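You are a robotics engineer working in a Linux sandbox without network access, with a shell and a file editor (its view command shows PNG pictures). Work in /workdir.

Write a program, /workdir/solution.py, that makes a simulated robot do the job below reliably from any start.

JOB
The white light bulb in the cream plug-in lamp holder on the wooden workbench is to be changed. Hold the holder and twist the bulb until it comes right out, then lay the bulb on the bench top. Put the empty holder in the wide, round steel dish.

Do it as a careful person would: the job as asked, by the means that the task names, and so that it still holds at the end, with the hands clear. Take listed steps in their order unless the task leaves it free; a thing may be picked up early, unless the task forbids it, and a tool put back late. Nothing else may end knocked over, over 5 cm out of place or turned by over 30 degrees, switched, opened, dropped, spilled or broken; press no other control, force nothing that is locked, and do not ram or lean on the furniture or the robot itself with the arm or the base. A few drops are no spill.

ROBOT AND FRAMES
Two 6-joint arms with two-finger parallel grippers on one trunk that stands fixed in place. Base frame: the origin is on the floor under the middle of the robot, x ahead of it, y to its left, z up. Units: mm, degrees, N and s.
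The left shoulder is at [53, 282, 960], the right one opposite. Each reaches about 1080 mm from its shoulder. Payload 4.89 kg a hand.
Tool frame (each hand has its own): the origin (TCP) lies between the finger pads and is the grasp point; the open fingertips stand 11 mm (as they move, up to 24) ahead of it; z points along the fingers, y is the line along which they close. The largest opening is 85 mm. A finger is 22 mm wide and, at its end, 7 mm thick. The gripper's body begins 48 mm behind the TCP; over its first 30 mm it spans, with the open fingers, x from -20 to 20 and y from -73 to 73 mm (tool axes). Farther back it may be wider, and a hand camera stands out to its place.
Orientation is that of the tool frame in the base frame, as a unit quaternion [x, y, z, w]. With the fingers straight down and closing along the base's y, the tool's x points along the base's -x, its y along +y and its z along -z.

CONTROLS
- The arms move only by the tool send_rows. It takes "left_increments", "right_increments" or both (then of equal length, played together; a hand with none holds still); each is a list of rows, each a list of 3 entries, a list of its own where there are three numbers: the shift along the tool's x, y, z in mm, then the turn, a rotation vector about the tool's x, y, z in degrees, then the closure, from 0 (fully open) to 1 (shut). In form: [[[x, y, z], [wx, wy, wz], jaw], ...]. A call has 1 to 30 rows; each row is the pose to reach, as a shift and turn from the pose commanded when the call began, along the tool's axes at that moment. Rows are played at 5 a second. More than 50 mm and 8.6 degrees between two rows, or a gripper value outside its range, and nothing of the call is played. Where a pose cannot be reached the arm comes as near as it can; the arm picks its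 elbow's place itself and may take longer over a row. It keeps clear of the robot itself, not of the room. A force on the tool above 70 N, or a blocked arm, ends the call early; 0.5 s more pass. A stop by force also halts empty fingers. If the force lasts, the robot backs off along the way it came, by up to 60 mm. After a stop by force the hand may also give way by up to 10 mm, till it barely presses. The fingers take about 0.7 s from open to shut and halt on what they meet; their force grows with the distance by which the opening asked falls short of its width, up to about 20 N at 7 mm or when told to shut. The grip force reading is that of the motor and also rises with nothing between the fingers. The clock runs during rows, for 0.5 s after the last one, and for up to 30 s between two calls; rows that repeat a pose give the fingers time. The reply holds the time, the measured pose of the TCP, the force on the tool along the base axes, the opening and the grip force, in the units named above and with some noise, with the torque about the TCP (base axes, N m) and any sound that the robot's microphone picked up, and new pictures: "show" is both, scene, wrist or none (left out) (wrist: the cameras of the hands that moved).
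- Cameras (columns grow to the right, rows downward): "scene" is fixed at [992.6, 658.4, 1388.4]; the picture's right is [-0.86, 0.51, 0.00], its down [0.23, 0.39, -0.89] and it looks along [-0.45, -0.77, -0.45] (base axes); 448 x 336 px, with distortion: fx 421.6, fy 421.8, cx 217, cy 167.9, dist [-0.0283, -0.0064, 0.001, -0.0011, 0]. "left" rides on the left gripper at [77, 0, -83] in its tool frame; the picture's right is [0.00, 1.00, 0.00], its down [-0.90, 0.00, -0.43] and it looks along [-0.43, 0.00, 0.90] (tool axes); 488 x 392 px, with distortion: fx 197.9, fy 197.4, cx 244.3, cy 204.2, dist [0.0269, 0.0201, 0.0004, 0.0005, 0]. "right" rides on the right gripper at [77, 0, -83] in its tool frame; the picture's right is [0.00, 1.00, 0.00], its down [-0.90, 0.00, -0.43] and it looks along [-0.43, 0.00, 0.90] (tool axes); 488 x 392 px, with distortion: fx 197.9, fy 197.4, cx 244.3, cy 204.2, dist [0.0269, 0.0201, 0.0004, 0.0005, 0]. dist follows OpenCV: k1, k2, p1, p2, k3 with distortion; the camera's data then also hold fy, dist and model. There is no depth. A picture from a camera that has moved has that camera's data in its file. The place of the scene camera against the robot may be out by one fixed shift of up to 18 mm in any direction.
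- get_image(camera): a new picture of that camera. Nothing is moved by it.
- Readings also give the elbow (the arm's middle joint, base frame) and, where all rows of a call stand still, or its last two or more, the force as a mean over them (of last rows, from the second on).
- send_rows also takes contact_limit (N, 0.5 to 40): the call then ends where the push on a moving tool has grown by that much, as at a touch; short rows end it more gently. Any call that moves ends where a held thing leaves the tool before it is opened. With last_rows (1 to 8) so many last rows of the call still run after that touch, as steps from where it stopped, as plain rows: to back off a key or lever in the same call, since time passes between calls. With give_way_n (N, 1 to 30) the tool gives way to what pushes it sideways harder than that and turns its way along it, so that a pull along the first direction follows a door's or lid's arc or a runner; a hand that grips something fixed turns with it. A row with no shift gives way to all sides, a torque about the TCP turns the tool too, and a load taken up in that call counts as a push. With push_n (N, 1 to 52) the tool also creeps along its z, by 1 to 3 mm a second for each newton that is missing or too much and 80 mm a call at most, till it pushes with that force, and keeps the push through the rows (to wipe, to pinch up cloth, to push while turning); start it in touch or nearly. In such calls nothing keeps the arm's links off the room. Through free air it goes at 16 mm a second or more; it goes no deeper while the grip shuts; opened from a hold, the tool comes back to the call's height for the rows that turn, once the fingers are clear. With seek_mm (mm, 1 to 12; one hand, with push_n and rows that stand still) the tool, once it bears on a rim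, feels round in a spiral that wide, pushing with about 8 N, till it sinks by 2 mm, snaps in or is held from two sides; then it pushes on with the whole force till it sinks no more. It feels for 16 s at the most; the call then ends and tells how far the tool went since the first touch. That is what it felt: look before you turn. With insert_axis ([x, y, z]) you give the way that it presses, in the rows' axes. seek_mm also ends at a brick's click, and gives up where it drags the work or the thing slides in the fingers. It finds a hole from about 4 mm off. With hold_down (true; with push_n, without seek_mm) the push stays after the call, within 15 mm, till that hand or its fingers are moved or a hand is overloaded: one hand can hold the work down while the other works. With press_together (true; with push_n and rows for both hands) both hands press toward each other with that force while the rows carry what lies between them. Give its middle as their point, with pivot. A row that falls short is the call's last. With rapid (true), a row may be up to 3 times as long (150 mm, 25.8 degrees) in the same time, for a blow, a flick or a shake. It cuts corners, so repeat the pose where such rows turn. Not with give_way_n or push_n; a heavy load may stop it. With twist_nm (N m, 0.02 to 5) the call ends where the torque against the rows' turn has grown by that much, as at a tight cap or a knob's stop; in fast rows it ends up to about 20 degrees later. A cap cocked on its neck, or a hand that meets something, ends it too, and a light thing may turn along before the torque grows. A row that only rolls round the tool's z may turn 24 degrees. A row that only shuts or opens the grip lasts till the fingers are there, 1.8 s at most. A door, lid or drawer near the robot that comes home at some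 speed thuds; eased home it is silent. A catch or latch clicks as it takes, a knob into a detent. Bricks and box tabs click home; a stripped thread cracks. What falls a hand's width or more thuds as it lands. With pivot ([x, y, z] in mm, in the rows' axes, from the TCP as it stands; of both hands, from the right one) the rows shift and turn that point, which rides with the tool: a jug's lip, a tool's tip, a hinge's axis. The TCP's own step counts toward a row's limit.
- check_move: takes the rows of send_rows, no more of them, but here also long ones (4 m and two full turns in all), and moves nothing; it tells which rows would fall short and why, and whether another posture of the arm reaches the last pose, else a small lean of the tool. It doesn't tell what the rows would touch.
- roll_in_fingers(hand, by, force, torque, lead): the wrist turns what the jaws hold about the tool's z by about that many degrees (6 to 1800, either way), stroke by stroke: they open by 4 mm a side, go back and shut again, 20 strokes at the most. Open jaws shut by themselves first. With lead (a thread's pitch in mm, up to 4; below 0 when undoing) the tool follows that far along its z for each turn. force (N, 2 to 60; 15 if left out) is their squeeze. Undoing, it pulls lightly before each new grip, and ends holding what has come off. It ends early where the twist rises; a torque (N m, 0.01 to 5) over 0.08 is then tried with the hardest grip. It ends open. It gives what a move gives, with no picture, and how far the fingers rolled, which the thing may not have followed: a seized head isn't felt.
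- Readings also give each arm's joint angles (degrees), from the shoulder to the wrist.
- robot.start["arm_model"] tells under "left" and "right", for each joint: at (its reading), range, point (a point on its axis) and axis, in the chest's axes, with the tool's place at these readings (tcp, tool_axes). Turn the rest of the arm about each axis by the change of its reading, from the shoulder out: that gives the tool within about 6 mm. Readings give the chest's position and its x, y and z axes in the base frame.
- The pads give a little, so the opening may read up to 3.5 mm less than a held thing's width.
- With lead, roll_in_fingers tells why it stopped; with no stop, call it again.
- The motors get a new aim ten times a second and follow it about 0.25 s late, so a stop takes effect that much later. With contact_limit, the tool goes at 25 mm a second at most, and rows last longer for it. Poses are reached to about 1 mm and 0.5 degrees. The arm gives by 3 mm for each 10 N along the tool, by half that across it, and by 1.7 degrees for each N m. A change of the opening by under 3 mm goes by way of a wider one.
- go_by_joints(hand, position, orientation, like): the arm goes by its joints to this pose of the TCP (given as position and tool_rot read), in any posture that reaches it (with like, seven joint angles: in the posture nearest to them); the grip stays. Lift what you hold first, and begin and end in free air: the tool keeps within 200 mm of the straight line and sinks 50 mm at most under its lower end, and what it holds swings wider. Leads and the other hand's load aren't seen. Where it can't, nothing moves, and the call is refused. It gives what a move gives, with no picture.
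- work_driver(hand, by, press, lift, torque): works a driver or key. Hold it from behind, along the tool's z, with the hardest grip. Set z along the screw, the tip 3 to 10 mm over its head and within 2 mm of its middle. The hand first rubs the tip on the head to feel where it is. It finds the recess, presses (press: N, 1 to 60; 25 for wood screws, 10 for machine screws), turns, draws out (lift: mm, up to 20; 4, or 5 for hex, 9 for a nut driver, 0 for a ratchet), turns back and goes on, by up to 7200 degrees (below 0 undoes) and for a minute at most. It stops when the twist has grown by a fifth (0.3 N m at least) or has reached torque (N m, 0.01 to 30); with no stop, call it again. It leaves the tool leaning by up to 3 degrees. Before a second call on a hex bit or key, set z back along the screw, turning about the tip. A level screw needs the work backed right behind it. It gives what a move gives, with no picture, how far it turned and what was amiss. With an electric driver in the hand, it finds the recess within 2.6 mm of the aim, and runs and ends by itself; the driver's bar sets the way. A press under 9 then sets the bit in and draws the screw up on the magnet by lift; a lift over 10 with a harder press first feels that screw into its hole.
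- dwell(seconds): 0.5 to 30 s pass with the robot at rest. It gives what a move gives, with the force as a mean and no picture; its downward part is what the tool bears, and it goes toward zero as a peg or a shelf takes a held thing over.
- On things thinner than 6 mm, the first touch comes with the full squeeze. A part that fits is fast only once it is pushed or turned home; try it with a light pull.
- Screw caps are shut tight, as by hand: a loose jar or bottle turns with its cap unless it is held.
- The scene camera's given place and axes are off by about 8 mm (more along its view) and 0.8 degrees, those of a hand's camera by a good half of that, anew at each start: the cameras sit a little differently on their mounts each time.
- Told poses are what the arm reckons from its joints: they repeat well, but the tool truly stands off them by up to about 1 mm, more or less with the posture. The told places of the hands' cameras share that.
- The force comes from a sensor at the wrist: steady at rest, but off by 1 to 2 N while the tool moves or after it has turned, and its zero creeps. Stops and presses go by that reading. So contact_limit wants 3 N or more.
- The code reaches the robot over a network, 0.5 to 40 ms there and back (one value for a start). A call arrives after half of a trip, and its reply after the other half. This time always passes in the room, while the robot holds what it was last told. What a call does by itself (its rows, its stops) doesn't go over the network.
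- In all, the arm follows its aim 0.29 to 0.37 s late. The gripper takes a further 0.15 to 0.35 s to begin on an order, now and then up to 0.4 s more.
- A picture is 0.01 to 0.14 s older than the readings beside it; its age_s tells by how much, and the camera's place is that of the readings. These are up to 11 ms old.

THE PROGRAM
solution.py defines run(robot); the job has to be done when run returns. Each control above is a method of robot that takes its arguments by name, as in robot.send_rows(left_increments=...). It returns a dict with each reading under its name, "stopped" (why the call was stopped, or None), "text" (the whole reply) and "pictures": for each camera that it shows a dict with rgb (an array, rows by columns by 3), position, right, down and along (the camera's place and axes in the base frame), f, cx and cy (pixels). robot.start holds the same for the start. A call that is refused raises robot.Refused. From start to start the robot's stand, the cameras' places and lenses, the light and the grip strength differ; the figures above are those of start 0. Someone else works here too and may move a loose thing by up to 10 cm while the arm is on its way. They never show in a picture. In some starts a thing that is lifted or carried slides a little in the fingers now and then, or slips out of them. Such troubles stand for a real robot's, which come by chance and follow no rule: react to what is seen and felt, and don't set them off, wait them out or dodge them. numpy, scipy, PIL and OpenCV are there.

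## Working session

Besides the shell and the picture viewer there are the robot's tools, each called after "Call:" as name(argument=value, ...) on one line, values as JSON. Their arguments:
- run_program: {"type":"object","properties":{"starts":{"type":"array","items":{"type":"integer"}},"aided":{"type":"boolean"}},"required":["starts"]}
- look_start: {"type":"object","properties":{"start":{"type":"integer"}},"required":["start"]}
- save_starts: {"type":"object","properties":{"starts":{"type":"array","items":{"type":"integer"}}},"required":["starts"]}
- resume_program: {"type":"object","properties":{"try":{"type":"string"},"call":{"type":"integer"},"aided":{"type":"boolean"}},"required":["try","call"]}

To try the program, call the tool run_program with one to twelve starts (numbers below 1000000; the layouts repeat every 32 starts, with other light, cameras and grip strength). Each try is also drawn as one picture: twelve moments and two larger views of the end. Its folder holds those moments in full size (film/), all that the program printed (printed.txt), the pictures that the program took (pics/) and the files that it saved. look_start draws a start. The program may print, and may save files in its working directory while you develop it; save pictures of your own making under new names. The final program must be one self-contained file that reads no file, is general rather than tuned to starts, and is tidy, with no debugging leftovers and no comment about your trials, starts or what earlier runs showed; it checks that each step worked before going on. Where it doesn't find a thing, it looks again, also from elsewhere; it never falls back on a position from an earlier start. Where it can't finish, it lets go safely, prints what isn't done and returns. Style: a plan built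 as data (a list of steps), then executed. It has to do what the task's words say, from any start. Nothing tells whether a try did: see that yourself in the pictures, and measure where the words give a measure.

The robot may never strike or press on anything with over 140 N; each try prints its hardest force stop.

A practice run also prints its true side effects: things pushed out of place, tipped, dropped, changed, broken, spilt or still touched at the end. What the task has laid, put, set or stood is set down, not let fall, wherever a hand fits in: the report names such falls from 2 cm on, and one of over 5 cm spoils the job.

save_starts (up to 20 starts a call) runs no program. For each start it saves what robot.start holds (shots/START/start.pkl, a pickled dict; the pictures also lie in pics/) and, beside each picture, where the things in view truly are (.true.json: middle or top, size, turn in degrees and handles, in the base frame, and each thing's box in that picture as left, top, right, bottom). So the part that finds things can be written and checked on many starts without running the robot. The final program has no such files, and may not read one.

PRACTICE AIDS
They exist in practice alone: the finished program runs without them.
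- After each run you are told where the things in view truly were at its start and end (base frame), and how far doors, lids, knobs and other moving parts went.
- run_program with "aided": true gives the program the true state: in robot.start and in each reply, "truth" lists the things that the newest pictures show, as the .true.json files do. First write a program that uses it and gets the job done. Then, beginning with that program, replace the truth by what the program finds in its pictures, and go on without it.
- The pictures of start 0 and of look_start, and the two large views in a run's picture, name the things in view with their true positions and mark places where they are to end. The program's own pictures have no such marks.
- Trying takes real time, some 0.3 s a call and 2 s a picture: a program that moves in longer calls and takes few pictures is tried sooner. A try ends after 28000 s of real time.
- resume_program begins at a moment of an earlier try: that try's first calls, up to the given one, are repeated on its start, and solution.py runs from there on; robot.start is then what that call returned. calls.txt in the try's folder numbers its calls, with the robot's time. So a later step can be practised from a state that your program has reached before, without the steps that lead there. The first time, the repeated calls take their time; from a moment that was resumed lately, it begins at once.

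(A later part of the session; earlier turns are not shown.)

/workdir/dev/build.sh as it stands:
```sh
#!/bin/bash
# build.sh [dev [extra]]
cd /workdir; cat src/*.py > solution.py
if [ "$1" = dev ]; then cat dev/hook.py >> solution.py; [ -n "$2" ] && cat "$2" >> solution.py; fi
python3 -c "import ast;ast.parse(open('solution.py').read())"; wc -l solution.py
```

```bash
cd /workdir; ls runs/018_start124/pics | head -50 | tr '\n' ' '; sed -n '28,75p' runs/018_start124/calls.txt | tr '\n' ';'; cat runs/018_start124/pics/$(ls runs/018_start124/pics | grep json | sed -n 14p)
```

```text
000_left.json 000_left.png 000_right.json 000_right.png 000_scene.json 000_scene.png 002_left.json 002_left.png 005_left.json 005_left.png 007_right.json 007_right.png 010_right.json 010_right.png 013_left.json 013_left.png 015_left.json 015_left.png 020_left.json 020_left.png 022_left.json 022_left.png 027_left.json 027_left.png 030_left.json 030_left.png 034_left.json 034_left.png 035_right.json 035_right.png 043_left.json 043_left.png 044_right.json 044_right.png 052_right.json 052_right.png 054_right.json 054_right.png 077_left.json 077_left.png 079_left.json 079_left.png 081_right.json 081_right.png 084_right.json 084_right.png 087_right.json 087_right.png 090_right.json 090_right.png 28 67.5 s send_rows;29 69.3 s send_rows;30 108.0 s roll_in_fingers;31 109.2 s send_rows;32 111.2 s send_rows;33 111.2 s get_image;34 111.3 s get_image;35 114.9 s send_rows;36 121.1 s send_rows;37 126.9 s send_rows;38 128.7 s send_rows;39 128.7 s get_image;40 131.2 s send_rows;41 131.2 s get_image;42 134.2 s send_rows;43 135.9 s send_rows;44 137.2 s send_rows;45 138.7 s send_rows;46 140.0 s send_rows;47 146.2 s send_rows;48 148.2 s send_rows;49 150.4 s send_rows;50 152.6 s send_rows;51 155.6 s send_rows;52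 156.7 s send_rows;53 158.4 s send_rows;54 161.4 s send_rows;55 163.9 s dwell;56 166.7 s send_rows;57 172.2 s send_rows;58 177.3 s send_rows;59 177.3 s get_image;60 180.9 s send_rows;61 180.9 s get_image;62 186.1 s send_rows;63 186.1 s get_image;64 188.8 s send_rows;65 188.8 s get_image;66 191.2 s send_rows;67 197.6 s send_rows;68 197.6 s get_image;69 201.3 s send_rows;70 201.3 s get_image;71 208.1 s send_rows;72 208.1 s get_image;73 211.8 s send_rows;74 211.8 s get_image;75 217.1 s send_rows;{"position": [844.4, 317.1, 1067.3], "right": [-0.9243, 0.2362, -0.2999], "down": [0.2918, 0.9437, -0.1559], "along": [0.2462, -0.2317, -0.9412], "f": 197.9, "cx": 244.3, "cy": 204.2, "fy": 197.4, "dist": [0.0269, 0.0201, 0.0004, 0.0005, 0], "model": "radial", "age_s": 0.044}
```

View /workdir/runs/018_start124/film.png

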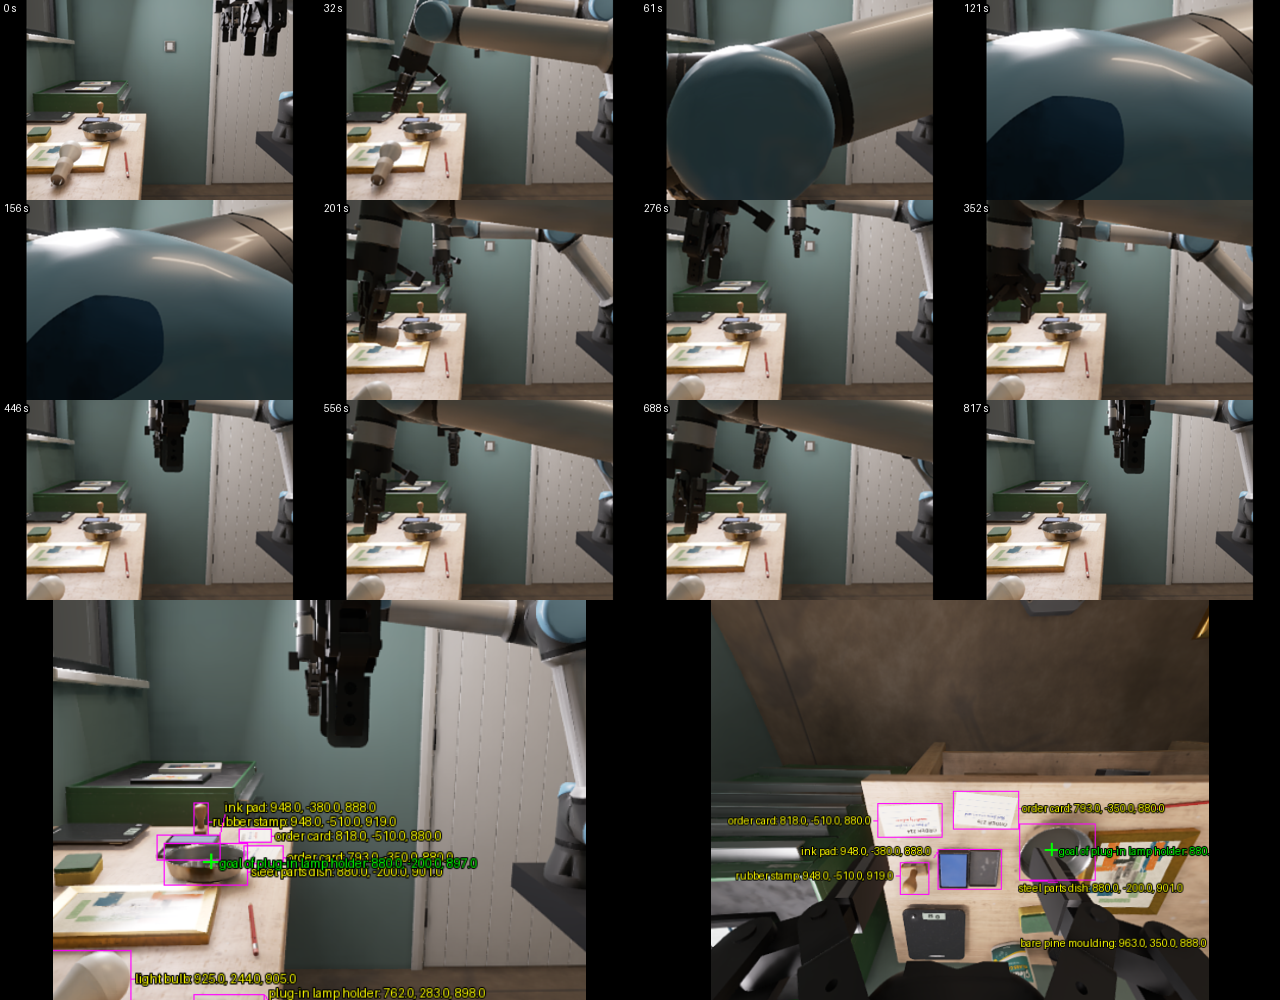

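```bash
cd /workdir; cat > dev/pm.py <<'E'
import sys,cv2,glob,numpy as np
# pm.py run cols scale prefix...
run=sys.argv[1]; cols=int(sys.argv[2]); sc=float(sys.argv[3]); T=[]
for p in sys.argv[4:]:
    for f in sorted(glob.glob(f'/workdir/runs/{run}/pics/{int(p):03d}_*.png')):
        im=cv2.resize(cv2.imread(f),(int(488*sc),int(392*sc)),interpolation=cv2.INTER_CUBIC); cv2.putText(im,f.split('/')[-1],(5,18),0,0.55,(0,255,255),1); T.append(im)
while len(T)%cols: T.append(T[0]*0)
cv2.imwrite('/workdir/dev/m.png',np.vstack([np.hstack(T[k:k+cols]) for k in range(0,len(T),cols)]))
E
python3 dev/pm.py 018_start124 3 0.9 44 52 54 77 79 81; for n in 044 052 054; do cut -c1-150 runs/018_start124/pics/${n}_right.json; echo; done
```

```text
{"position": [863.5, 130.9, 1107.4], "right": [0.4203, -0.6204, -0.6621], "down": [-0.9066, -0.3173, -0.2783], "along": [-0.0374, 0.7172, -0.6958], "f

{"position": [812.1, 182.0, 1082.3], "right": [0.9841, -0.1776, -0.002], "down": [-0.1625, -0.8954, -0.4146], "along": [0.0718, 0.4083, -0.91], "f": 1

{"position": [815.9, 173.7, 1088.7], "right": [1.0, 0.0041, 0.0033], "down": [0.0052, -0.8694, -0.4941], "along": [0.0008, 0.4941, -0.8694], "f": 197.
```

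View /workdir/dev/m.png

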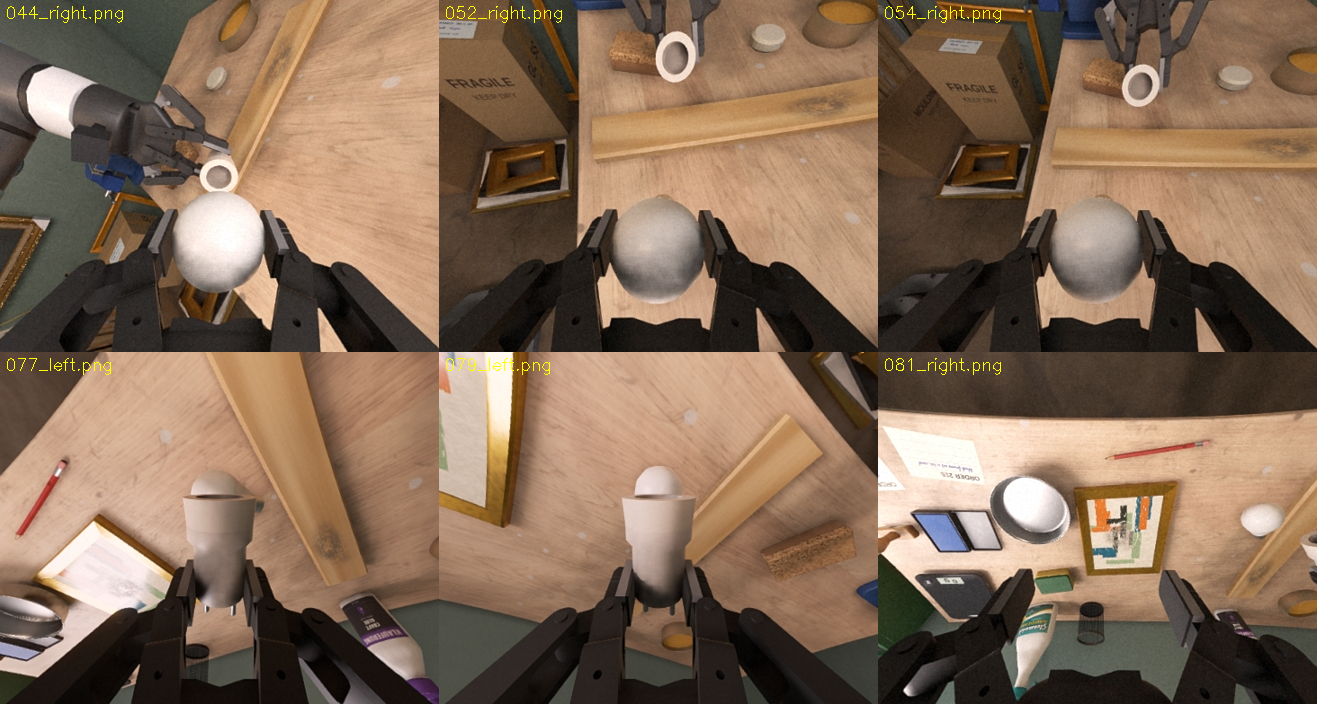

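```bash
cd /workdir; cp solution.py dev/solution_clean_v1.py; dev/build.sh dev
```

```text
1592 solution.py
```

Call:
run_program(starts=[124], aided=true)

```text
start 124: the program ran to its end; ended at 211 s after 71 calls; force stops 0; side effects: none; picture: runs/019_start124/film.png
truly, at the start (base frame, mm): plug-in lamp holder middle [923.0, 133.0, 901.0], turned 56.0 degrees; steel parts dish middle [880.0, -200.0, 901.0], turned 0.0 degrees
truly, at the end (base frame, mm): plug-in lamp holder middle [879.0, -202.0, 912.0], turned 78.0 degrees; steel parts dish middle [880.0, -200.0, 901.0], turned 0.0 degrees; order card middle [793.0, -350.0, 880.0], turned -96.0 degrees; order card middle [818.0, -510.0, 880.0], turned -86.0 degrees; light bulb middle [821.0, 231.0, 905.0], turned 113.0 degrees; ink pad middle [948.0, -380.0, 888.0], turned 0.0 degrees; rubber stamp middle [948.0, -510.0, 919.0], turned -85.0 degrees; bare pine moulding middle [963.0, 350.0, 888.0], turned 90.0 degrees
truly, parts that move: parcel scale tare button slides from 0 (shut) to 2 (open) mm: -0 at the start, -0 to -0 on the way, -0 at the end; glass cleaner trigger turns from 0 (shut) to 20 (open) degrees: -0 at the start, -0 to -0 on the way, -0 at the end; vice jaw slides from 0 (shut) to 80 (open) mm: -0 at the start, -0 to -0 on the way, -0 at the end; vice screw bar turns from 0 (shut) to 200 (open) degrees: -0 at the start, -0 to -0 on the way, -0 at the end
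Done: the bulb lies on the bench top and the empty holder is in the dish.
```

```bash
cd /workdir; ls; ls runs | tail -30; wc -l src/*.py; cat dev/build.sh; cat dev/sh.sh
```

```text
dev
pics
runs
shots
solution.py
src
start0
014_start36
014_start38
014_start42
015_start0
015_start1
015_start2
015_start4
015_start5
015_start6
016_start0
016_start2
016_start3
016_start4
016_start5
016_start7
017_start1
017_start10
017_start13
017_start3
017_start5
017_start7
018_start120
018_start121
018_start122
018_start123
018_start124
018_start125
018_start126
018_start127
019_start124
  127 src/a_geometry.py
  106 src/b_robot_model.py
   90 src/c_things.py
  238 src/d_vision.py
  150 src/e_bench.py
  188 src/f_rig.py
  638 src/g_job.py
 1537 total
#!/bin/bash
# build.sh [dev [extra]]
cd /workdir; cat src/*.py > solution.py
if [ "$1" = dev ]; then cat dev/hook.py >> solution.py; [ -n "$2" ] && cat "$2" >> solution.py; fi
python3 -c "import ast;ast.parse(open('solution.py').read())"; wc -l solution.py
#!/bin/bash
# sh.sh run [from-line] : compact log
tail -n +${2:-1} /workdir/runs/$1/full.txt | sed -e "s/('s dish[^)]*), //; s/the force on the tool changed.*/TOUCH/; s/stopped in row/row/; s/ send / /; s/  */ /g; s/\[ /[/g; s/\. / /g; s/\.0//g" | cut -c1-${3:-190}
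```

```bash
cd /workdir; cat src/g_job.py
```

```text
# ---------------------------------------------------------------- choosing poses

def presenting(held, origin, axis, roll):
    """Tool poses that hold a thing at these places, from above but rolled about its axis."""
    axes = frame(axis, apply(turn(axis, roll), -UP)) @ frame(held.axis, np.array([0.0, 0.0, 1.0])).T
    return origin - apply(axes, held.origin), axes


def width_at(shape, s):
    return 2 * float(shape.radius(s))


def plan_view(rig, hands, point, distance, azimuth):
    """A hand and pose for looking down on a point, which then shows clear of the fingers."""
    aside, dip = grid(range(-60, 61, 15), (100, 90, 80, 70, 60))
    axes = pointing(azimuth + aside, dip)
    position = point - apply(axes, CAMERA_AT + distance * heading(180, 78))
    cost = 0.3 * np.abs(aside) + np.abs(dip - 92)
    options = [(total.min(), hand, total.argmin()) for hand in hands
               for total in [cost + rig.hindrance(hand, position, axes, rig.tool(hand), height=60.0, apart=30.0)
                             - 0.05 * SIDE[hand] * point[1]]]
    total, hand, i = min(options, default=(np.inf, None, None))
    return (hand, position[i], axes[i]) if np.isfinite(total) else None


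def plan_grasp(rig, hand, thing, grip, opening):
    """The pose from which a hand, opened so far, best takes a thing at this place on its axis; or None."""
    shape = thing.shape
    azimuth, dip, side, depth = grid(range(0, 360, 12), (89, 85, *range(81, 29, -4)), (-1, 1), (0, 4, 7, 10, 13, 16))
    along = heading(azimuth, -dip)
    onward = thing.axis if grip < shape.middle else -thing.axis     # from the grip to the free end
    axes = frame(along, col(side) * onward)
    position = thing.at(grip) - along * col(depth)
    cost = 1.5 * depth + 0.05 * degrees_apart(pointing(0, 90), axes) + 0.5 * np.abs(slope_of(axes[..., 1]))
    if shape is BULB:
        cost += 0.4 * (90 - dip) + 10 * (side < 0)
    elif abs(onward[2]) > 0.7:          # a standing holder is taken aslant, so that it can be laid flat
        cost += 0.8 * np.abs(dip - 41) + 25 * (side < 0)
    else:
        lean = np.degrees(np.arcsin(along @ onward))
        cost += 0.4 * np.abs(lean - (3 if shape is LAMP else 12)) + 25 * (side < 0) + 80 * (lean < -8) \
            + unless(np.abs(lean) < 35)
    ready, shut = hand_balls(opening), hand_balls(width_at(shape, grip))
    height = 2.5 + max(thing.underside() - rig.bench.height, 0)

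    def surcharge(rows):
        p, a = position[rows], axes[rows]
        return (rig.hindrance(hand, p, a, np.vstack([ready, shut]), height, ignore=shape) / 4
                + rig.hindrance(hand, p - along[rows] * 110, a, ready, height=5.0, ignore=shape)
                + rig.hindrance(hand, p + UP * 40, a, shut, height, ignore=shape)
                + unless(gap(place_balls(ready, p, a), thing.balls()) > 1))

    i = cheapest(cost, surcharge)
    return None if i is None else (position[i], axes[i])


def plan_waiting(rig, hand):
    """A pose in which a hand keeps its thing low over the bench, out of the other's way; or None."""
    here, facing = rig.pose(hand)
    x, y, z = grid(range(-90, 91, 30), range(200, 426, 25), range(60, 161, 10))
    position = np.column_stack([here[0] + x, SIDE[hand] * y, rig.bench.height + z])
    axes = np.tile(facing, (len(position), 1, 1))
    cost = 0.5 * z - 0.2 * y + 0.1 * np.abs(x) - 0.3 * np.minimum(rig.bench.inward(position), 120)
    i = cheapest(cost, lambda rows: rig.hindrance(hand, position[rows], axes[rows], rig.tool(hand)))
    return None if i is None else (position[i], facing)


def facing_globe(lamp):
    """The tool pose that takes the globe along the lamp's axis, camera uppermost."""
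    return lamp.at(GLOBE_AT), frame(-lamp.axis, UP)


def plan_twisting(rig, hand):
    """A pose that holds the lamp low over bare wood, with room for the other hand to roll; or None."""
    bench, held, turner = rig.bench, rig.held[hand], OTHER[hand]
    x, y, z, swing, slope, roll = grid(range(640, 1041, 25), range(-350, 351, 25), (70, 80, 95, 115),
                                       (0, 12, 24, 36), (26, 30, 34, 38, 44), (0, 20, 40))
    lamp = Thing(LAMP, np.column_stack([x, y, bench.height + z]), heading(-SIDE[hand] * (90 + swing), slope))
    position, axes = presenting(held, lamp.origin, lamp.axis, SIDE[hand] * roll)
    globe, facing = facing_globe(lamp)
    sagged = facing_globe(Thing(LAMP, lamp.origin - 5 * UP, heading(-SIDE[hand] * (90 + swing), slope - 5)))
    cost = 0.5 * (globe[:, 2] - bench.height) + 0.1 * np.abs(roll - 20) + 0.03 * norm(position - rig.pose(hand)[0]) \
        - 0.3 * np.minimum(bench.room(globe), 70) - 0.3 * np.minimum(bench.inward(globe), 110) \
        + unless(bench.inward(globe) > 50) + unless(rig.arms[turner].solve(globe, facing)[1] > 5)

    def surcharge(rows):
        holding = rig.bodies(hand, position[rows], axes[rows], rig.tool(hand, loaded=False))
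        return (rig.hindrance(hand, position[rows], axes[rows], rig.tool(hand))
                + rig.hindrance(turner, globe[rows], facing[rows], ROLLING_HAND, partner=holding, apart=12.0)
                + rig.hindrance(turner, sagged[0][rows], sagged[1][rows], ROLLING_HAND, 25.0, holding, apart=4.0) / 4
                + rig.hindrance(turner, lamp.at(GLOBE_AT + 60)[rows], facing[rows], hand_balls(85), partner=holding))

    i = cheapest(cost, surcharge)
    return None if i is None else (position[i], axes[i])


def free_end(held):
    """Where another hand can take a holder that one hand has."""
    return COLLAR_AT if norm(held.at(COLLAR_AT)) > norm(held.at(PLUG_AT)) else PLUG_AT


def taking(holder, grip, roll):
    """The tool pose that takes a holder at its free end, leaning away from the hand that has it."""
    square = unit(flat(apply(turn(holder.axis, roll), -UP), holder.axis))
    along = unit(square + holder.axis * np.tan(np.radians(-25 if grip == COLLAR_AT else 25)))
    return holder.at(grip) - along * 6, frame(along, holder.axis)


def plan_hand_over(rig, hand):
    """The pose in which a hand offers the holder, and the roll at which the other takes it; or None."""
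    bench, held, taker = rig.bench, rig.held[hand], OTHER[hand]
    grip = free_end(held)
    x, y, z, swing, roll, spread = grid(range(640, 1001, 25), range(-200, 201, 25), (65, 75, 90, 110, 135),
                                        (-20, 0, 20), (30, 45, 60), (90, 105))
    holder = Thing(HOLDER, np.column_stack([x, y, bench.height + z]), heading(180 + swing))
    position, axes = presenting(held, holder.origin, holder.axis, SIDE[hand] * roll)
    other_roll = SIDE[hand] * (roll - spread)
    goal, facing = taking(holder, grip, other_roll)
    ready = hand_balls(width_at(HOLDER, grip) + 20)
    cost = 0.5 * z + 0.2 * (np.abs(swing) + np.abs(roll - 45) + spread) + 0.03 * norm(position - rig.pose(hand)[0]) \
        - 0.3 * np.minimum(bench.room(holder.middle()), 70) - 0.3 * np.minimum(bench.inward(holder.middle()), 120) \
        + unless(bench.inward(holder.middle()) > 50)

    def surcharge(rows):
        p, a, g, f = position[rows], axes[rows], goal[rows], facing[rows]
        giving = rig.bodies(hand, p, a, hand_balls(rig.opening(hand) + 22))
        return (rig.hindrance(hand, p, a, rig.tool(hand))
                + rig.hindrance(hand, p - a[..., 2] * 60, a, ready, partner=rig.bodies(taker, g, f, ready), apart=4.0)
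                + rig.hindrance(taker, g, f, ready, partner=giving, apart=4.0)
                + rig.hindrance(taker, g - f[..., 2] * 70, f, ready, partner=giving))

    i = cheapest(cost, surcharge)
    return None if i is None else (position[i], axes[i], other_roll[i])


def plan_set_down(rig, hand, dish=None):
    """The pose in which a hand's thing rests in the dish or, without one, on bare wood; or None."""
    bench, held = rig.bench, rig.held[hand]
    shape, floor = held.shape, bench.height + (DISH_FLOOR if dish else 0)
    azimuth, dip = grid(range(-180, 180, 10), range(20, 161, 5))
    axes = pointing(azimuth, dip)
    turned = held.carried(np.zeros(3), axes)
    if shape is BULB:       # the globe turns between the pads once the cap has touched
        tilt, lowest = slope_of(turned.axis) - shape.rests[0][1], turned.middle()[:, 2] - GLOBE_RADIUS
        usable = (tilt > -25) & (tilt < 30)
    else:
        tilt = np.min([np.abs(slope_of(turned.axis) - slope) for _, slope in shape.rests[:1 if dish else None]], 0)
        lowest, usable = turned.underside(), tilt < 14
    if dish:
        spots = dish.origin[:2] + np.column_stack(grid((-8, 0, 8), (-8, 0, 8)))
    else:
        spots = bench.PLACES[::4, ::4][bench.distance[::4, ::4] > 40]
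    spot, k = (index.astype(int) for index in grid(range(len(spots)), np.flatnonzero(usable)))
    position = np.column_stack([spots[spot] - turned.middle()[k, :2], floor - lowest[k]])
    axes, laid = axes[k], held.carried(position, axes[k])
    cost = 0.6 * np.abs(tilt[k]) + 0.05 * degrees_apart(rig.pose(hand)[1], axes)
    if dish:
        cost += 0.6 * norm(spots[spot] - dish.origin[:2])
    else:
        room = np.min([bench.room(laid.at(s)) - r for s, r in shape.profile], 0)
        cost += 0.03 * norm(position - rig.pose(hand)[0]) - 0.6 * np.minimum(room, 45) + unless(room > 8) \
            + 0.2 * np.maximum(position[:, 0] - EASY_REACH, 0)
    open_hand = hand_balls(min(rig.opening(hand) + 18, FULL_OPENING))

    def surcharge(rows):
        p, a = position[rows], axes[rows]
        return (rig.hindrance(hand, p, a, open_hand, height=floor - bench.height + 1, ignore=DISH if dish else None)
                + rig.hindrance(hand, p + UP * 60, a, rig.tool(hand), height=5.0)
                + (unless(gap(place_balls(open_hand, p, a), dish.balls()) > 3) if dish else 0))

    i = cheapest(cost, surcharge)
    return None if i is None else (position[i], axes[i])


def plan_into_dish(rig, hand):
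    return plan_set_down(rig, hand, rig.lying[DISH])


def lies_in(holder, dish):
    return norm(flat(holder.middle() - dish.origin)) < DISH_RADIUS - 30 \
        and holder.underside() < dish.origin[2] + DISH_FLOOR + 8


# ---------------------------------------------------------------- doing the job

class Job(Rig):
    """The skills that the plan is made of. Each checks its result and raises Trouble if it fails."""

    FITS_LYING, FITS_HELD, FITS_AS_PART = 0.46, 0.33, 0.37      # the least match of edges for a thing close by
    SURVEYS = (((850, 70), (890, 300)), ((760, 160), (980, 160)), ((820, 480), (960, 420)))     # x, and y outward

    def __init__(self, robot):
        super().__init__(robot)
        self.hints = {}         # shape: where the survey seemed to show it
        self.ruled_out = []     # what was taken for a thing, but did not bear a closer look
        self.misses = 0         # how many grips in a row have failed
        self.bulb_loosened = self.bulb_out = self.bulb_laid = self.bulb_seen_lying = False
        self.holder_in_dish = self.hands_clear = False

    # looking

    def overview(self, hand, places):
        """Pictures from high above these places, with the poses and openings they were taken at."""
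        shots = []
        level = self.bench.height if self.bench else self.chest[2] - 80
        for x, y in places:
            view = plan_view(self, [hand], np.array([x, SIDE[hand] * y, level]), 370.0, 0.0)
            if view:
                self.travel(*view)
                shots.append((self.look(hand), *self.pose(hand), self.opening(hand)))
        return shots

    def survey(self):
        """Calibrate the hand cameras, measure the bench and note where lamp and dish seem to be."""
        pairs = []
        for hand in HANDS:
            self.camera_shift[hand] = np.zeros(3)
            shots = self.overview(hand, self.SURVEYS[0])
            if len(shots) < 2:
                raise Trouble(f"the {hand} hand cannot look over the bench")
            self.camera_shift[hand] = camera_shift(shots)
            for view, _, axes, _ in shots:
                view.position += axes @ self.camera_shift[hand]
            pairs.append([shot[0] for shot in shots])
        self.bench = Bench(pairs)
        for shape in (LAMP, DISH):
            self.hints[shape] = search(shape, sum(pairs, []), self.bench)
        for dish in self.hints[DISH][:1]:
            if dish.match > DISH.sure:
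                self.lying[DISH] = dish

    def close_look(self, point):
        """Pictures of a place from near by and from two sides, by a free hand if one gets there."""
        views, point = [], np.array([*point[:2], self.bench.height + 20])
        for hands in ([hand for hand in HANDS if hand not in self.held], list(self.held)):
            for azimuth in (-35, 35):
                view = plan_view(self, hands, point, 240.0, azimuth)
                if view:
                    self.travel(*view)
                    views.append(self.look(view[0]))
            if views:
                break
        return views

    def places_to_look(self, shape):
        """Where a thing was last, what the survey hinted at, and then what new overviews suggest."""
        if shape in self.last_seen:
            yield self.last_seen[shape]
        yield from (thing.middle() for thing in self.hints.pop(shape, [])[:3])
        for places in self.SURVEYS:
            for hand in sorted(HANDS, key=lambda each: each in self.held):
                if hand in self.held:
                    self.put_aside(hand)
                views = [shot[0] for shot in self.overview(hand, places)]
                self.make_way(hand)
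                for thing in search(shape, views, self.bench)[:2] if views else ():
                    if thing.match > shape.sure - 0.15:
                        yield thing.middle()

    def could_be(self, thing, views):
        """Whether a find is whole, not a part of something else, and not ruled out before."""
        if thing.shape is LAMP and match(HOLDER, thing.origin[None], thing.axis[None], views, 0.5) < self.FITS_AS_PART:
            return False
        others = [other.balls() for shape, other in self.lying.items() if shape not in (thing.shape, DISH)]
        return all(gap(thing.balls(), balls) > -10 for balls in others) \
            and all(other.shape is not thing.shape or other.shift_from(thing) > 8 for other in self.ruled_out)

    def find(self, shape):
        """Look for a thing from place to place, till it is seen from close by."""
        self.lying.pop(shape, None)
        for hand in list(self.held):
            self.make_way(hand)
        for place in self.places_to_look(shape):
            views = self.close_look(place)
            for thing in search(shape, views, self.bench, place) if views else ():
                if thing.match > shape.sure and self.could_be(thing, views):
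                    self.lying[shape], self.last_seen[shape] = thing, thing.middle()
                    return thing
        self.ruled_out.clear()
        raise Lost(f"the {shape.name} is nowhere to be seen")

    def still_there(self, thing, hand):
        """A fresh, close measure of a thing that should be lying where it was seen."""
< truncated lines 284-310 >
...ef bulb_shows_in_holder(self, keeper):
        lamp = self.load(keeper)
        bulb = refine(Thing(BULB, lamp.at(3), lamp.axis), [self.look(keeper, at_load_of=keeper)], 4.0, 3.0,
                      lambda rows: 0.002 * norm(flat(rows.origin - lamp.origin, lamp.axis)) ** 2)
        return bulb.match > self.FITS_AS_PART

    # handling

    def make_way(self, hand):
        """Take a hand to its own side: high up if it is empty, else low and still over the bench."""
        if hand in self.held:
            pose = plan_waiting(self, hand)
        else:
            self.order_opening(hand, FULL_OPENING)
            pose = np.array([680.0, SIDE[hand] * 400.0, self.bench.height + 300]), pointing(0, 90)
        if pose:
            self.travel(hand, *pose)

    def close_on(self, hand, thing, grip, position, axes):
        """Go the last stretch to a grip and shut the fingers. On a miss, open and draw back."""
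        opening = self.opening(hand)
        if self.feel(hand, position, axes) and norm(self.pose(hand)[0] - position) > 6:
            miss = "met something on its way to"
        elif not -6 < self.set_fingers(hand, 0) - width_at(thing.shape, grip) < 9:
            miss = "did not get hold of"
            self.set_fingers(hand, opening)
        else:
            self.misses = 0
            return
        self.misses += 1
        self.back_off(hand, 40)
        raise Trouble(f"the {hand} hand {miss} the {thing.shape.name}")

    def correct_aim(self, hand, thing, grip, position, axes):
        """Measure a thing again on the way to it. Gives it anew, with the grasp pose moved to match."""
        seen = self.still_there(thing, hand)
        if seen.shift_from(thing) > 12:
            raise Trouble(f"the {thing.shape.name} has shifted")
        if thing.shape is not BULB:
            axes = frame(axes[:, 2], seen.axis * np.sign(seen.axis @ axes[:, 0]))
        return seen, position + seen.at(grip) - thing.at(grip), axes

    def pick_up(self, thing, hands):
        """Pick a thing up with the first of these hands that reaches it. Tells whether one did."""
        shape = thing.shape
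        for (grip, spare), hand in product(np.roll(shape.grips, -self.misses, 0), hands):
            opening = width_at(shape, grip) + spare
            if OTHER[hand] not in self.held:
                self.make_way(OTHER[hand])
            grasp = plan_grasp(self, hand, thing, grip, opening)
            if grasp:
                break
        else:
            return False
        self.order_opening(hand, opening)
        position, axes = grasp
        self.travel(hand, position - axes[:, 2] * 110, axes)
        thing, position, axes = self.correct_aim(hand, thing, grip, position, axes)
        if self.feel(hand, position - axes[:, 2] * 45, axes):
            raise Trouble(f"the {hand} hand met something over the {shape.name}")
        thing, position, axes = self.correct_aim(hand, thing, grip, position, axes)
        self.close_on(hand, thing, grip, position, axes)
        self.take_hold(hand, thing)
        position, axes = self.pose(hand)
        self.follow(hand, *self.leg(hand, (position, axes), (position + UP * 36, axes), 9.0))
        self.measure_load(hand, [hand])
        return True

    def fetch(self, thing, hands):
        """Pick up a loose part, freeing the other hand for it if need be."""
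        busy = list(self.held)
        if self.pick_up(thing, [hand for hand in hands if hand not in busy]):
            return
        for hand in busy:
            self.put_aside(hand)
        if not self.pick_up(thing, busy):
            self.ruled_out.append(thing)
            raise Trouble(f"no hand reaches the {thing.shape.name}")

    def lower(self, hand, position):
        """Lower a held thing till it is borne. Tells how far above the expected pose that was."""
        thing = self.load(hand)
        if thing.shape is not BULB:
            if not self.feel(hand, position + UP * 30):
                self.feel(hand, position - UP * 25, force=4.0, step=2.5)
            return self.pose(hand)[0][2] - position[2]
        # A bulb lands on its cap, and its globe then comes down in an arc round that.
        way = UP - 0.4 * flat(thing.axis)
        self.feel(hand, position + way * 30)
        self.feel(hand, position - way * 10, force=4.0, step=2.5)
        for _ in range(3):
            here = self.pose(hand)[0]
            if here[2] > position[2] + 4:
                self.feel(hand, here - (UP + 0.6 * unit(flat(thing.axis))) * (here[2] - position[2] + 3),
                          force=8.0, step=2.5)
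        return self.pose(hand)[0][2] - position[2]

    def release(self, hand):
        """Open the fingers round a thing that is borne, and lift them off it."""
        thing = self.let_go(hand)
        self.lying[thing.shape] = thing
        self.set_fingers(hand, self.opening(hand) + 18)
        position, axes = self.pose(hand)
        self.feel(hand, position + unit(UP - axes[:, 2]) * 55, force=8.0)

    def sink(self, hand):
        """Go straight down till the hand, or what is in it, is borne."""
        self.feel(hand, np.array([*self.pose(hand)[0][:2], self.bench.height + 15]), force=4.0, step=3.0)

    def put_aside(self, hand):
        """Set down whatever a hand holds, on bare wood if there is some in reach, else where it is."""
        pose = plan_set_down(self, hand)
        if pose:
            self.travel(hand, pose[0] + UP * 60, pose[1])
            self.lower(hand, pose[0])
        self.sink(hand)
        self.release(hand)

    def take_anew(self, hand):
        """Set down a thing that sits badly in the fingers; the plan will pick it up again."""
        name = self.held[hand].shape.name
        if OTHER[hand] not in self.held:
            self.get_free(OTHER[hand])
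        self.put_aside(hand)
        raise Trouble(f"the {name} sat badly in the {hand} hand and has been set down")

    def bring(self, hand, plan, above=0.0):
        """Carry a thing to where a plan wants it, planning again as long as it slides on the way."""
        for _ in range(4):
            pose = plan(self, hand) or self.take_anew(hand)
            self.travel(hand, pose[0] + UP * above, pose[1])
            if self.measure_load(hand, [hand]) < 9:
                break
        return pose

    def get_free(self, hand):
        """Take away a hand that should be empty, first setting down anything that it may still pinch."""
        if self.closure[hand] == 1 and self.opening(hand) > 8:
            if OTHER[hand] not in self.held or norm(self.pose(hand)[0] - self.pose(OTHER[hand])[0]) > 150:
                self.sink(hand)
            self.set_fingers(hand, self.opening(hand) + 22)
        position, axes = self.pose(hand)
        if position[2] < self.bench.height + 180 \
                and self.arms[hand].solve((position - axes[:, 2] * 50)[None], axes[None])[1] > 0:
            self.back_off(hand, 50)
        self.make_way(hand)

    def hand_over(self, giver):
        """Pass the holder to the other hand."""
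        taker = OTHER[giver]
        self.make_way(taker)
        roll = self.bring(giver, plan_hand_over)[2]
        grip = free_end(self.held[giver])
        position, axes = taking(self.load(giver), grip, roll)
        self.order_opening(taker, width_at(HOLDER, grip) + 20)
        self.travel(taker, position - axes[:, 2] * 70, axes)
        if self.measure_load(giver, HANDS) > 15:
            raise Trouble("the holder has slid while the other hand came")
        holder = self.load(giver)
        self.close_on(taker, holder, grip, *taking(holder, grip, roll))
        self.let_go(giver)
        self.take_hold(taker, holder)
        self.set_fingers(giver, self.opening(giver) + 22)
        self.back_off(giver, 60)
        self.make_way(giver)

    # the steps of the plan

    def take_lamp(self):
        """Find the lamp and lift it by its holder, with the hand on the holder's side if it reaches."""
        try:
            lamp = self.find(LAMP)
        except Lost:
            self.bulb_out = self.bulb_loosened      # a loosened lamp falls apart when it drops
            raise
        if not self.pick_up(lamp, sorted(HANDS, key=lambda hand: -SIDE[hand] * lamp.at(PLUG_AT)[1])):
            raise Trouble("neither hand reaches the lamp")

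    def twist_bulb_out(self):
        """With one hand keeping the holder, roll the bulb off its thread and draw it clear."""
        keeper = self.hand_with(LAMP)
        turner = OTHER[keeper]
        self.make_way(turner)
        self.bring(keeper, plan_twisting)
        position, axes = facing_globe(self.load(keeper))
        self.travel(turner, position - axes[:, 2] * 60, axes)
        slid = self.measure_load(keeper, HANDS)
        lamp = self.load(keeper)
        position, axes = facing_globe(lamp)
        if slid > 15 or np.isinf(self.hindrance(turner, position[None], axes[None], ROLLING_HAND, 20.0,
                                                self.body(keeper, loaded=False)[None], apart=0.0)):
            raise Trouble("the lamp has slid while the other hand came")
        self.close_on(turner, lamp, GLOBE_AT, position, axes)
        self.bulb_loosened = True
        self.last_seen[BULB], self.last_seen[HOLDER] = lamp.at(GLOBE_AT), lamp.origin
        for _ in range(3):
            if "come off" in self.call("roll_in_fingers", hand=turner, by=-1080, force=20, lead=-THREAD_PITCH)["text"]:
                break
        if self.set_fingers(turner, 0) < GLOBE_RADIUS or self.back_off(turner, 28) \
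                or self.opening(turner) < GLOBE_RADIUS:
            raise Trouble("the bulb did not come away with the hand")
        position, axes = self.pose(turner)
        self.take_hold(turner, Thing(BULB, position + axes[:, 2] * GLOBE_AT, -axes[:, 2]))
        self.bulb_out, self.held[keeper].shape = True, HOLDER
        self.measure_load(keeper, HANDS)

    def lay_bulb(self):
        """Set the bulb down on bare wood; one that has dropped is first picked up again."""
        if not self.hand_with(BULB):
            self.fetch(self.find(BULB), HANDS)
        hand = self.hand_with(BULB)
        self.make_way(OTHER[hand])
        pose = self.bring(hand, plan_set_down, above=60.0)
        if self.lower(hand, pose[0]) > 8:
            self.bench.mark_taken(self.load(hand).middle())
            self.put_aside(hand)
            raise Trouble("the bulb met something above the bench top")
        self.release(hand)
        self.bulb_laid = True

    def check_bulb(self):
        """See that the bulb lies on its side on the bench top itself."""
        bulb = self.find(BULB)
        if bulb.middle()[2] > self.bench.height + GLOBE_RADIUS + 9 or slope_of(bulb.axis) < -10:
            self.bulb_laid = False
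            raise Trouble("the bulb is not lying flat on the bench top")
        self.bench.mark_taken(bulb.middle())
        self.bulb_seen_lying = True

    def put_holder_in_dish(self):
        """Lay the holder on the floor of the dish, and see that it is there."""
        if DISH not in self.lying:
            self.find(DISH)
        if not self.hand_with(HOLDER):
            holder = self.find(HOLDER)
            self.holder_in_dish = lies_in(holder, self.lying[DISH])
            if self.holder_in_dish:
                return
            self.fetch(holder, sorted(HANDS, key=lambda hand: -SIDE[hand] * self.lying[DISH].origin[1]))
        hand = self.hand_with(HOLDER)
        if plan_into_dish(self, hand) is None and SIDE[hand] * self.lying[DISH].origin[1] < 0:
            self.hand_over(hand)
            hand = OTHER[hand]
        for _ in range(3):
            pose, aimed_at = self.bring(hand, plan_into_dish, above=60.0), self.lying[DISH]
            if self.still_there(aimed_at, hand).shift_from(aimed_at) < 5:
                break
        if not -20 < self.lower(hand, pose[0]) < 15:
            self.feel(hand, pose[0] + UP * 60, force=10.0)
            del self.lying[DISH]
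            raise Trouble("the holder did not come down on the floor of the dish")
        self.release(hand)
        self.holder_in_dish = self.dish_shows_holder()
        if not self.holder_in_dish:
            del self.lying[DISH]
            raise Trouble("the holder is not seen in the dish")

    def withdraw(self):
        """Set down anything that is still held and take both hands up and aside."""
        for hand in HANDS:
            if hand in self.held:
                self.put_aside(hand)
            self.make_way(hand)
        self.hands_clear = True

    def recover(self):
        """After trouble: let things settle, free the empty hands and make sure where the bulb is."""
        self.bulb_seen_lying = False
        self.call("dwell", seconds=2.0)
        for hand in HANDS:
            if hand not in self.held and self.bench:
                self.get_free(hand)
        keeper = self.hand_with(LAMP)
        if keeper and self.bulb_loosened and not self.bulb_shows_in_holder(keeper):
            self.bulb_out, self.held[keeper].shape = True, HOLDER


# ---------------------------------------------------------------- the plan

@dataclass(frozen=True)
class Step:
    goal: str
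    act: Callable[[Job], None]
    done: Callable[[Job], bool]


PLAN = [
    Step("look over the bench", Job.survey, lambda job: job.bench is not None),
    Step("take the lamp by its holder", Job.take_lamp, lambda job: job.bulb_out or bool(job.hand_with(LAMP))),
    Step("twist the bulb right out", Job.twist_bulb_out, lambda job: job.bulb_out),
    Step("lay the bulb on the bench top", Job.lay_bulb, lambda job: job.bulb_laid),
    Step("see that the bulb lies there", Job.check_bulb, lambda job: job.bulb_seen_lying),
    Step("put the holder in the dish", Job.put_holder_in_dish, lambda job: job.holder_in_dish),
    Step("take the hands clear", Job.withdraw, lambda job: job.hands_clear),
]
PATIENCE = 16


def attempt(goal, act, job):
    """Do one thing. Tells the weight of the trouble that ended it, or 0 if there was none."""
    try:
        act(job)
        return 0
    except Trouble as trouble:
        print(f"{goal}: {trouble}")
        return trouble.weight


def insist(goal, act, job):
    for _ in range(3):
        if not attempt(goal, act, job):
            return


def run(robot):
    """Always do the first step that is not done, so that a lost thing sends the job back to it."""
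    job, patience = Job(robot), PATIENCE
    while patience > 0:
        step = next((step for step in PLAN if not step.done(job)), None)
        if step is None:
            print("Done: the bulb lies on the bench top and the empty holder is in the dish.")
            return
        trouble = attempt(step.goal, step.act, job)
        if trouble:
            patience -= trouble
            insist("recover", Job.recover, job)
    if job.bench:
        insist("let go safely", Job.withdraw, job)
    print("Not done: " + "; ".join(step.goal for step in PLAN if not step.done(job)) + ".")
```

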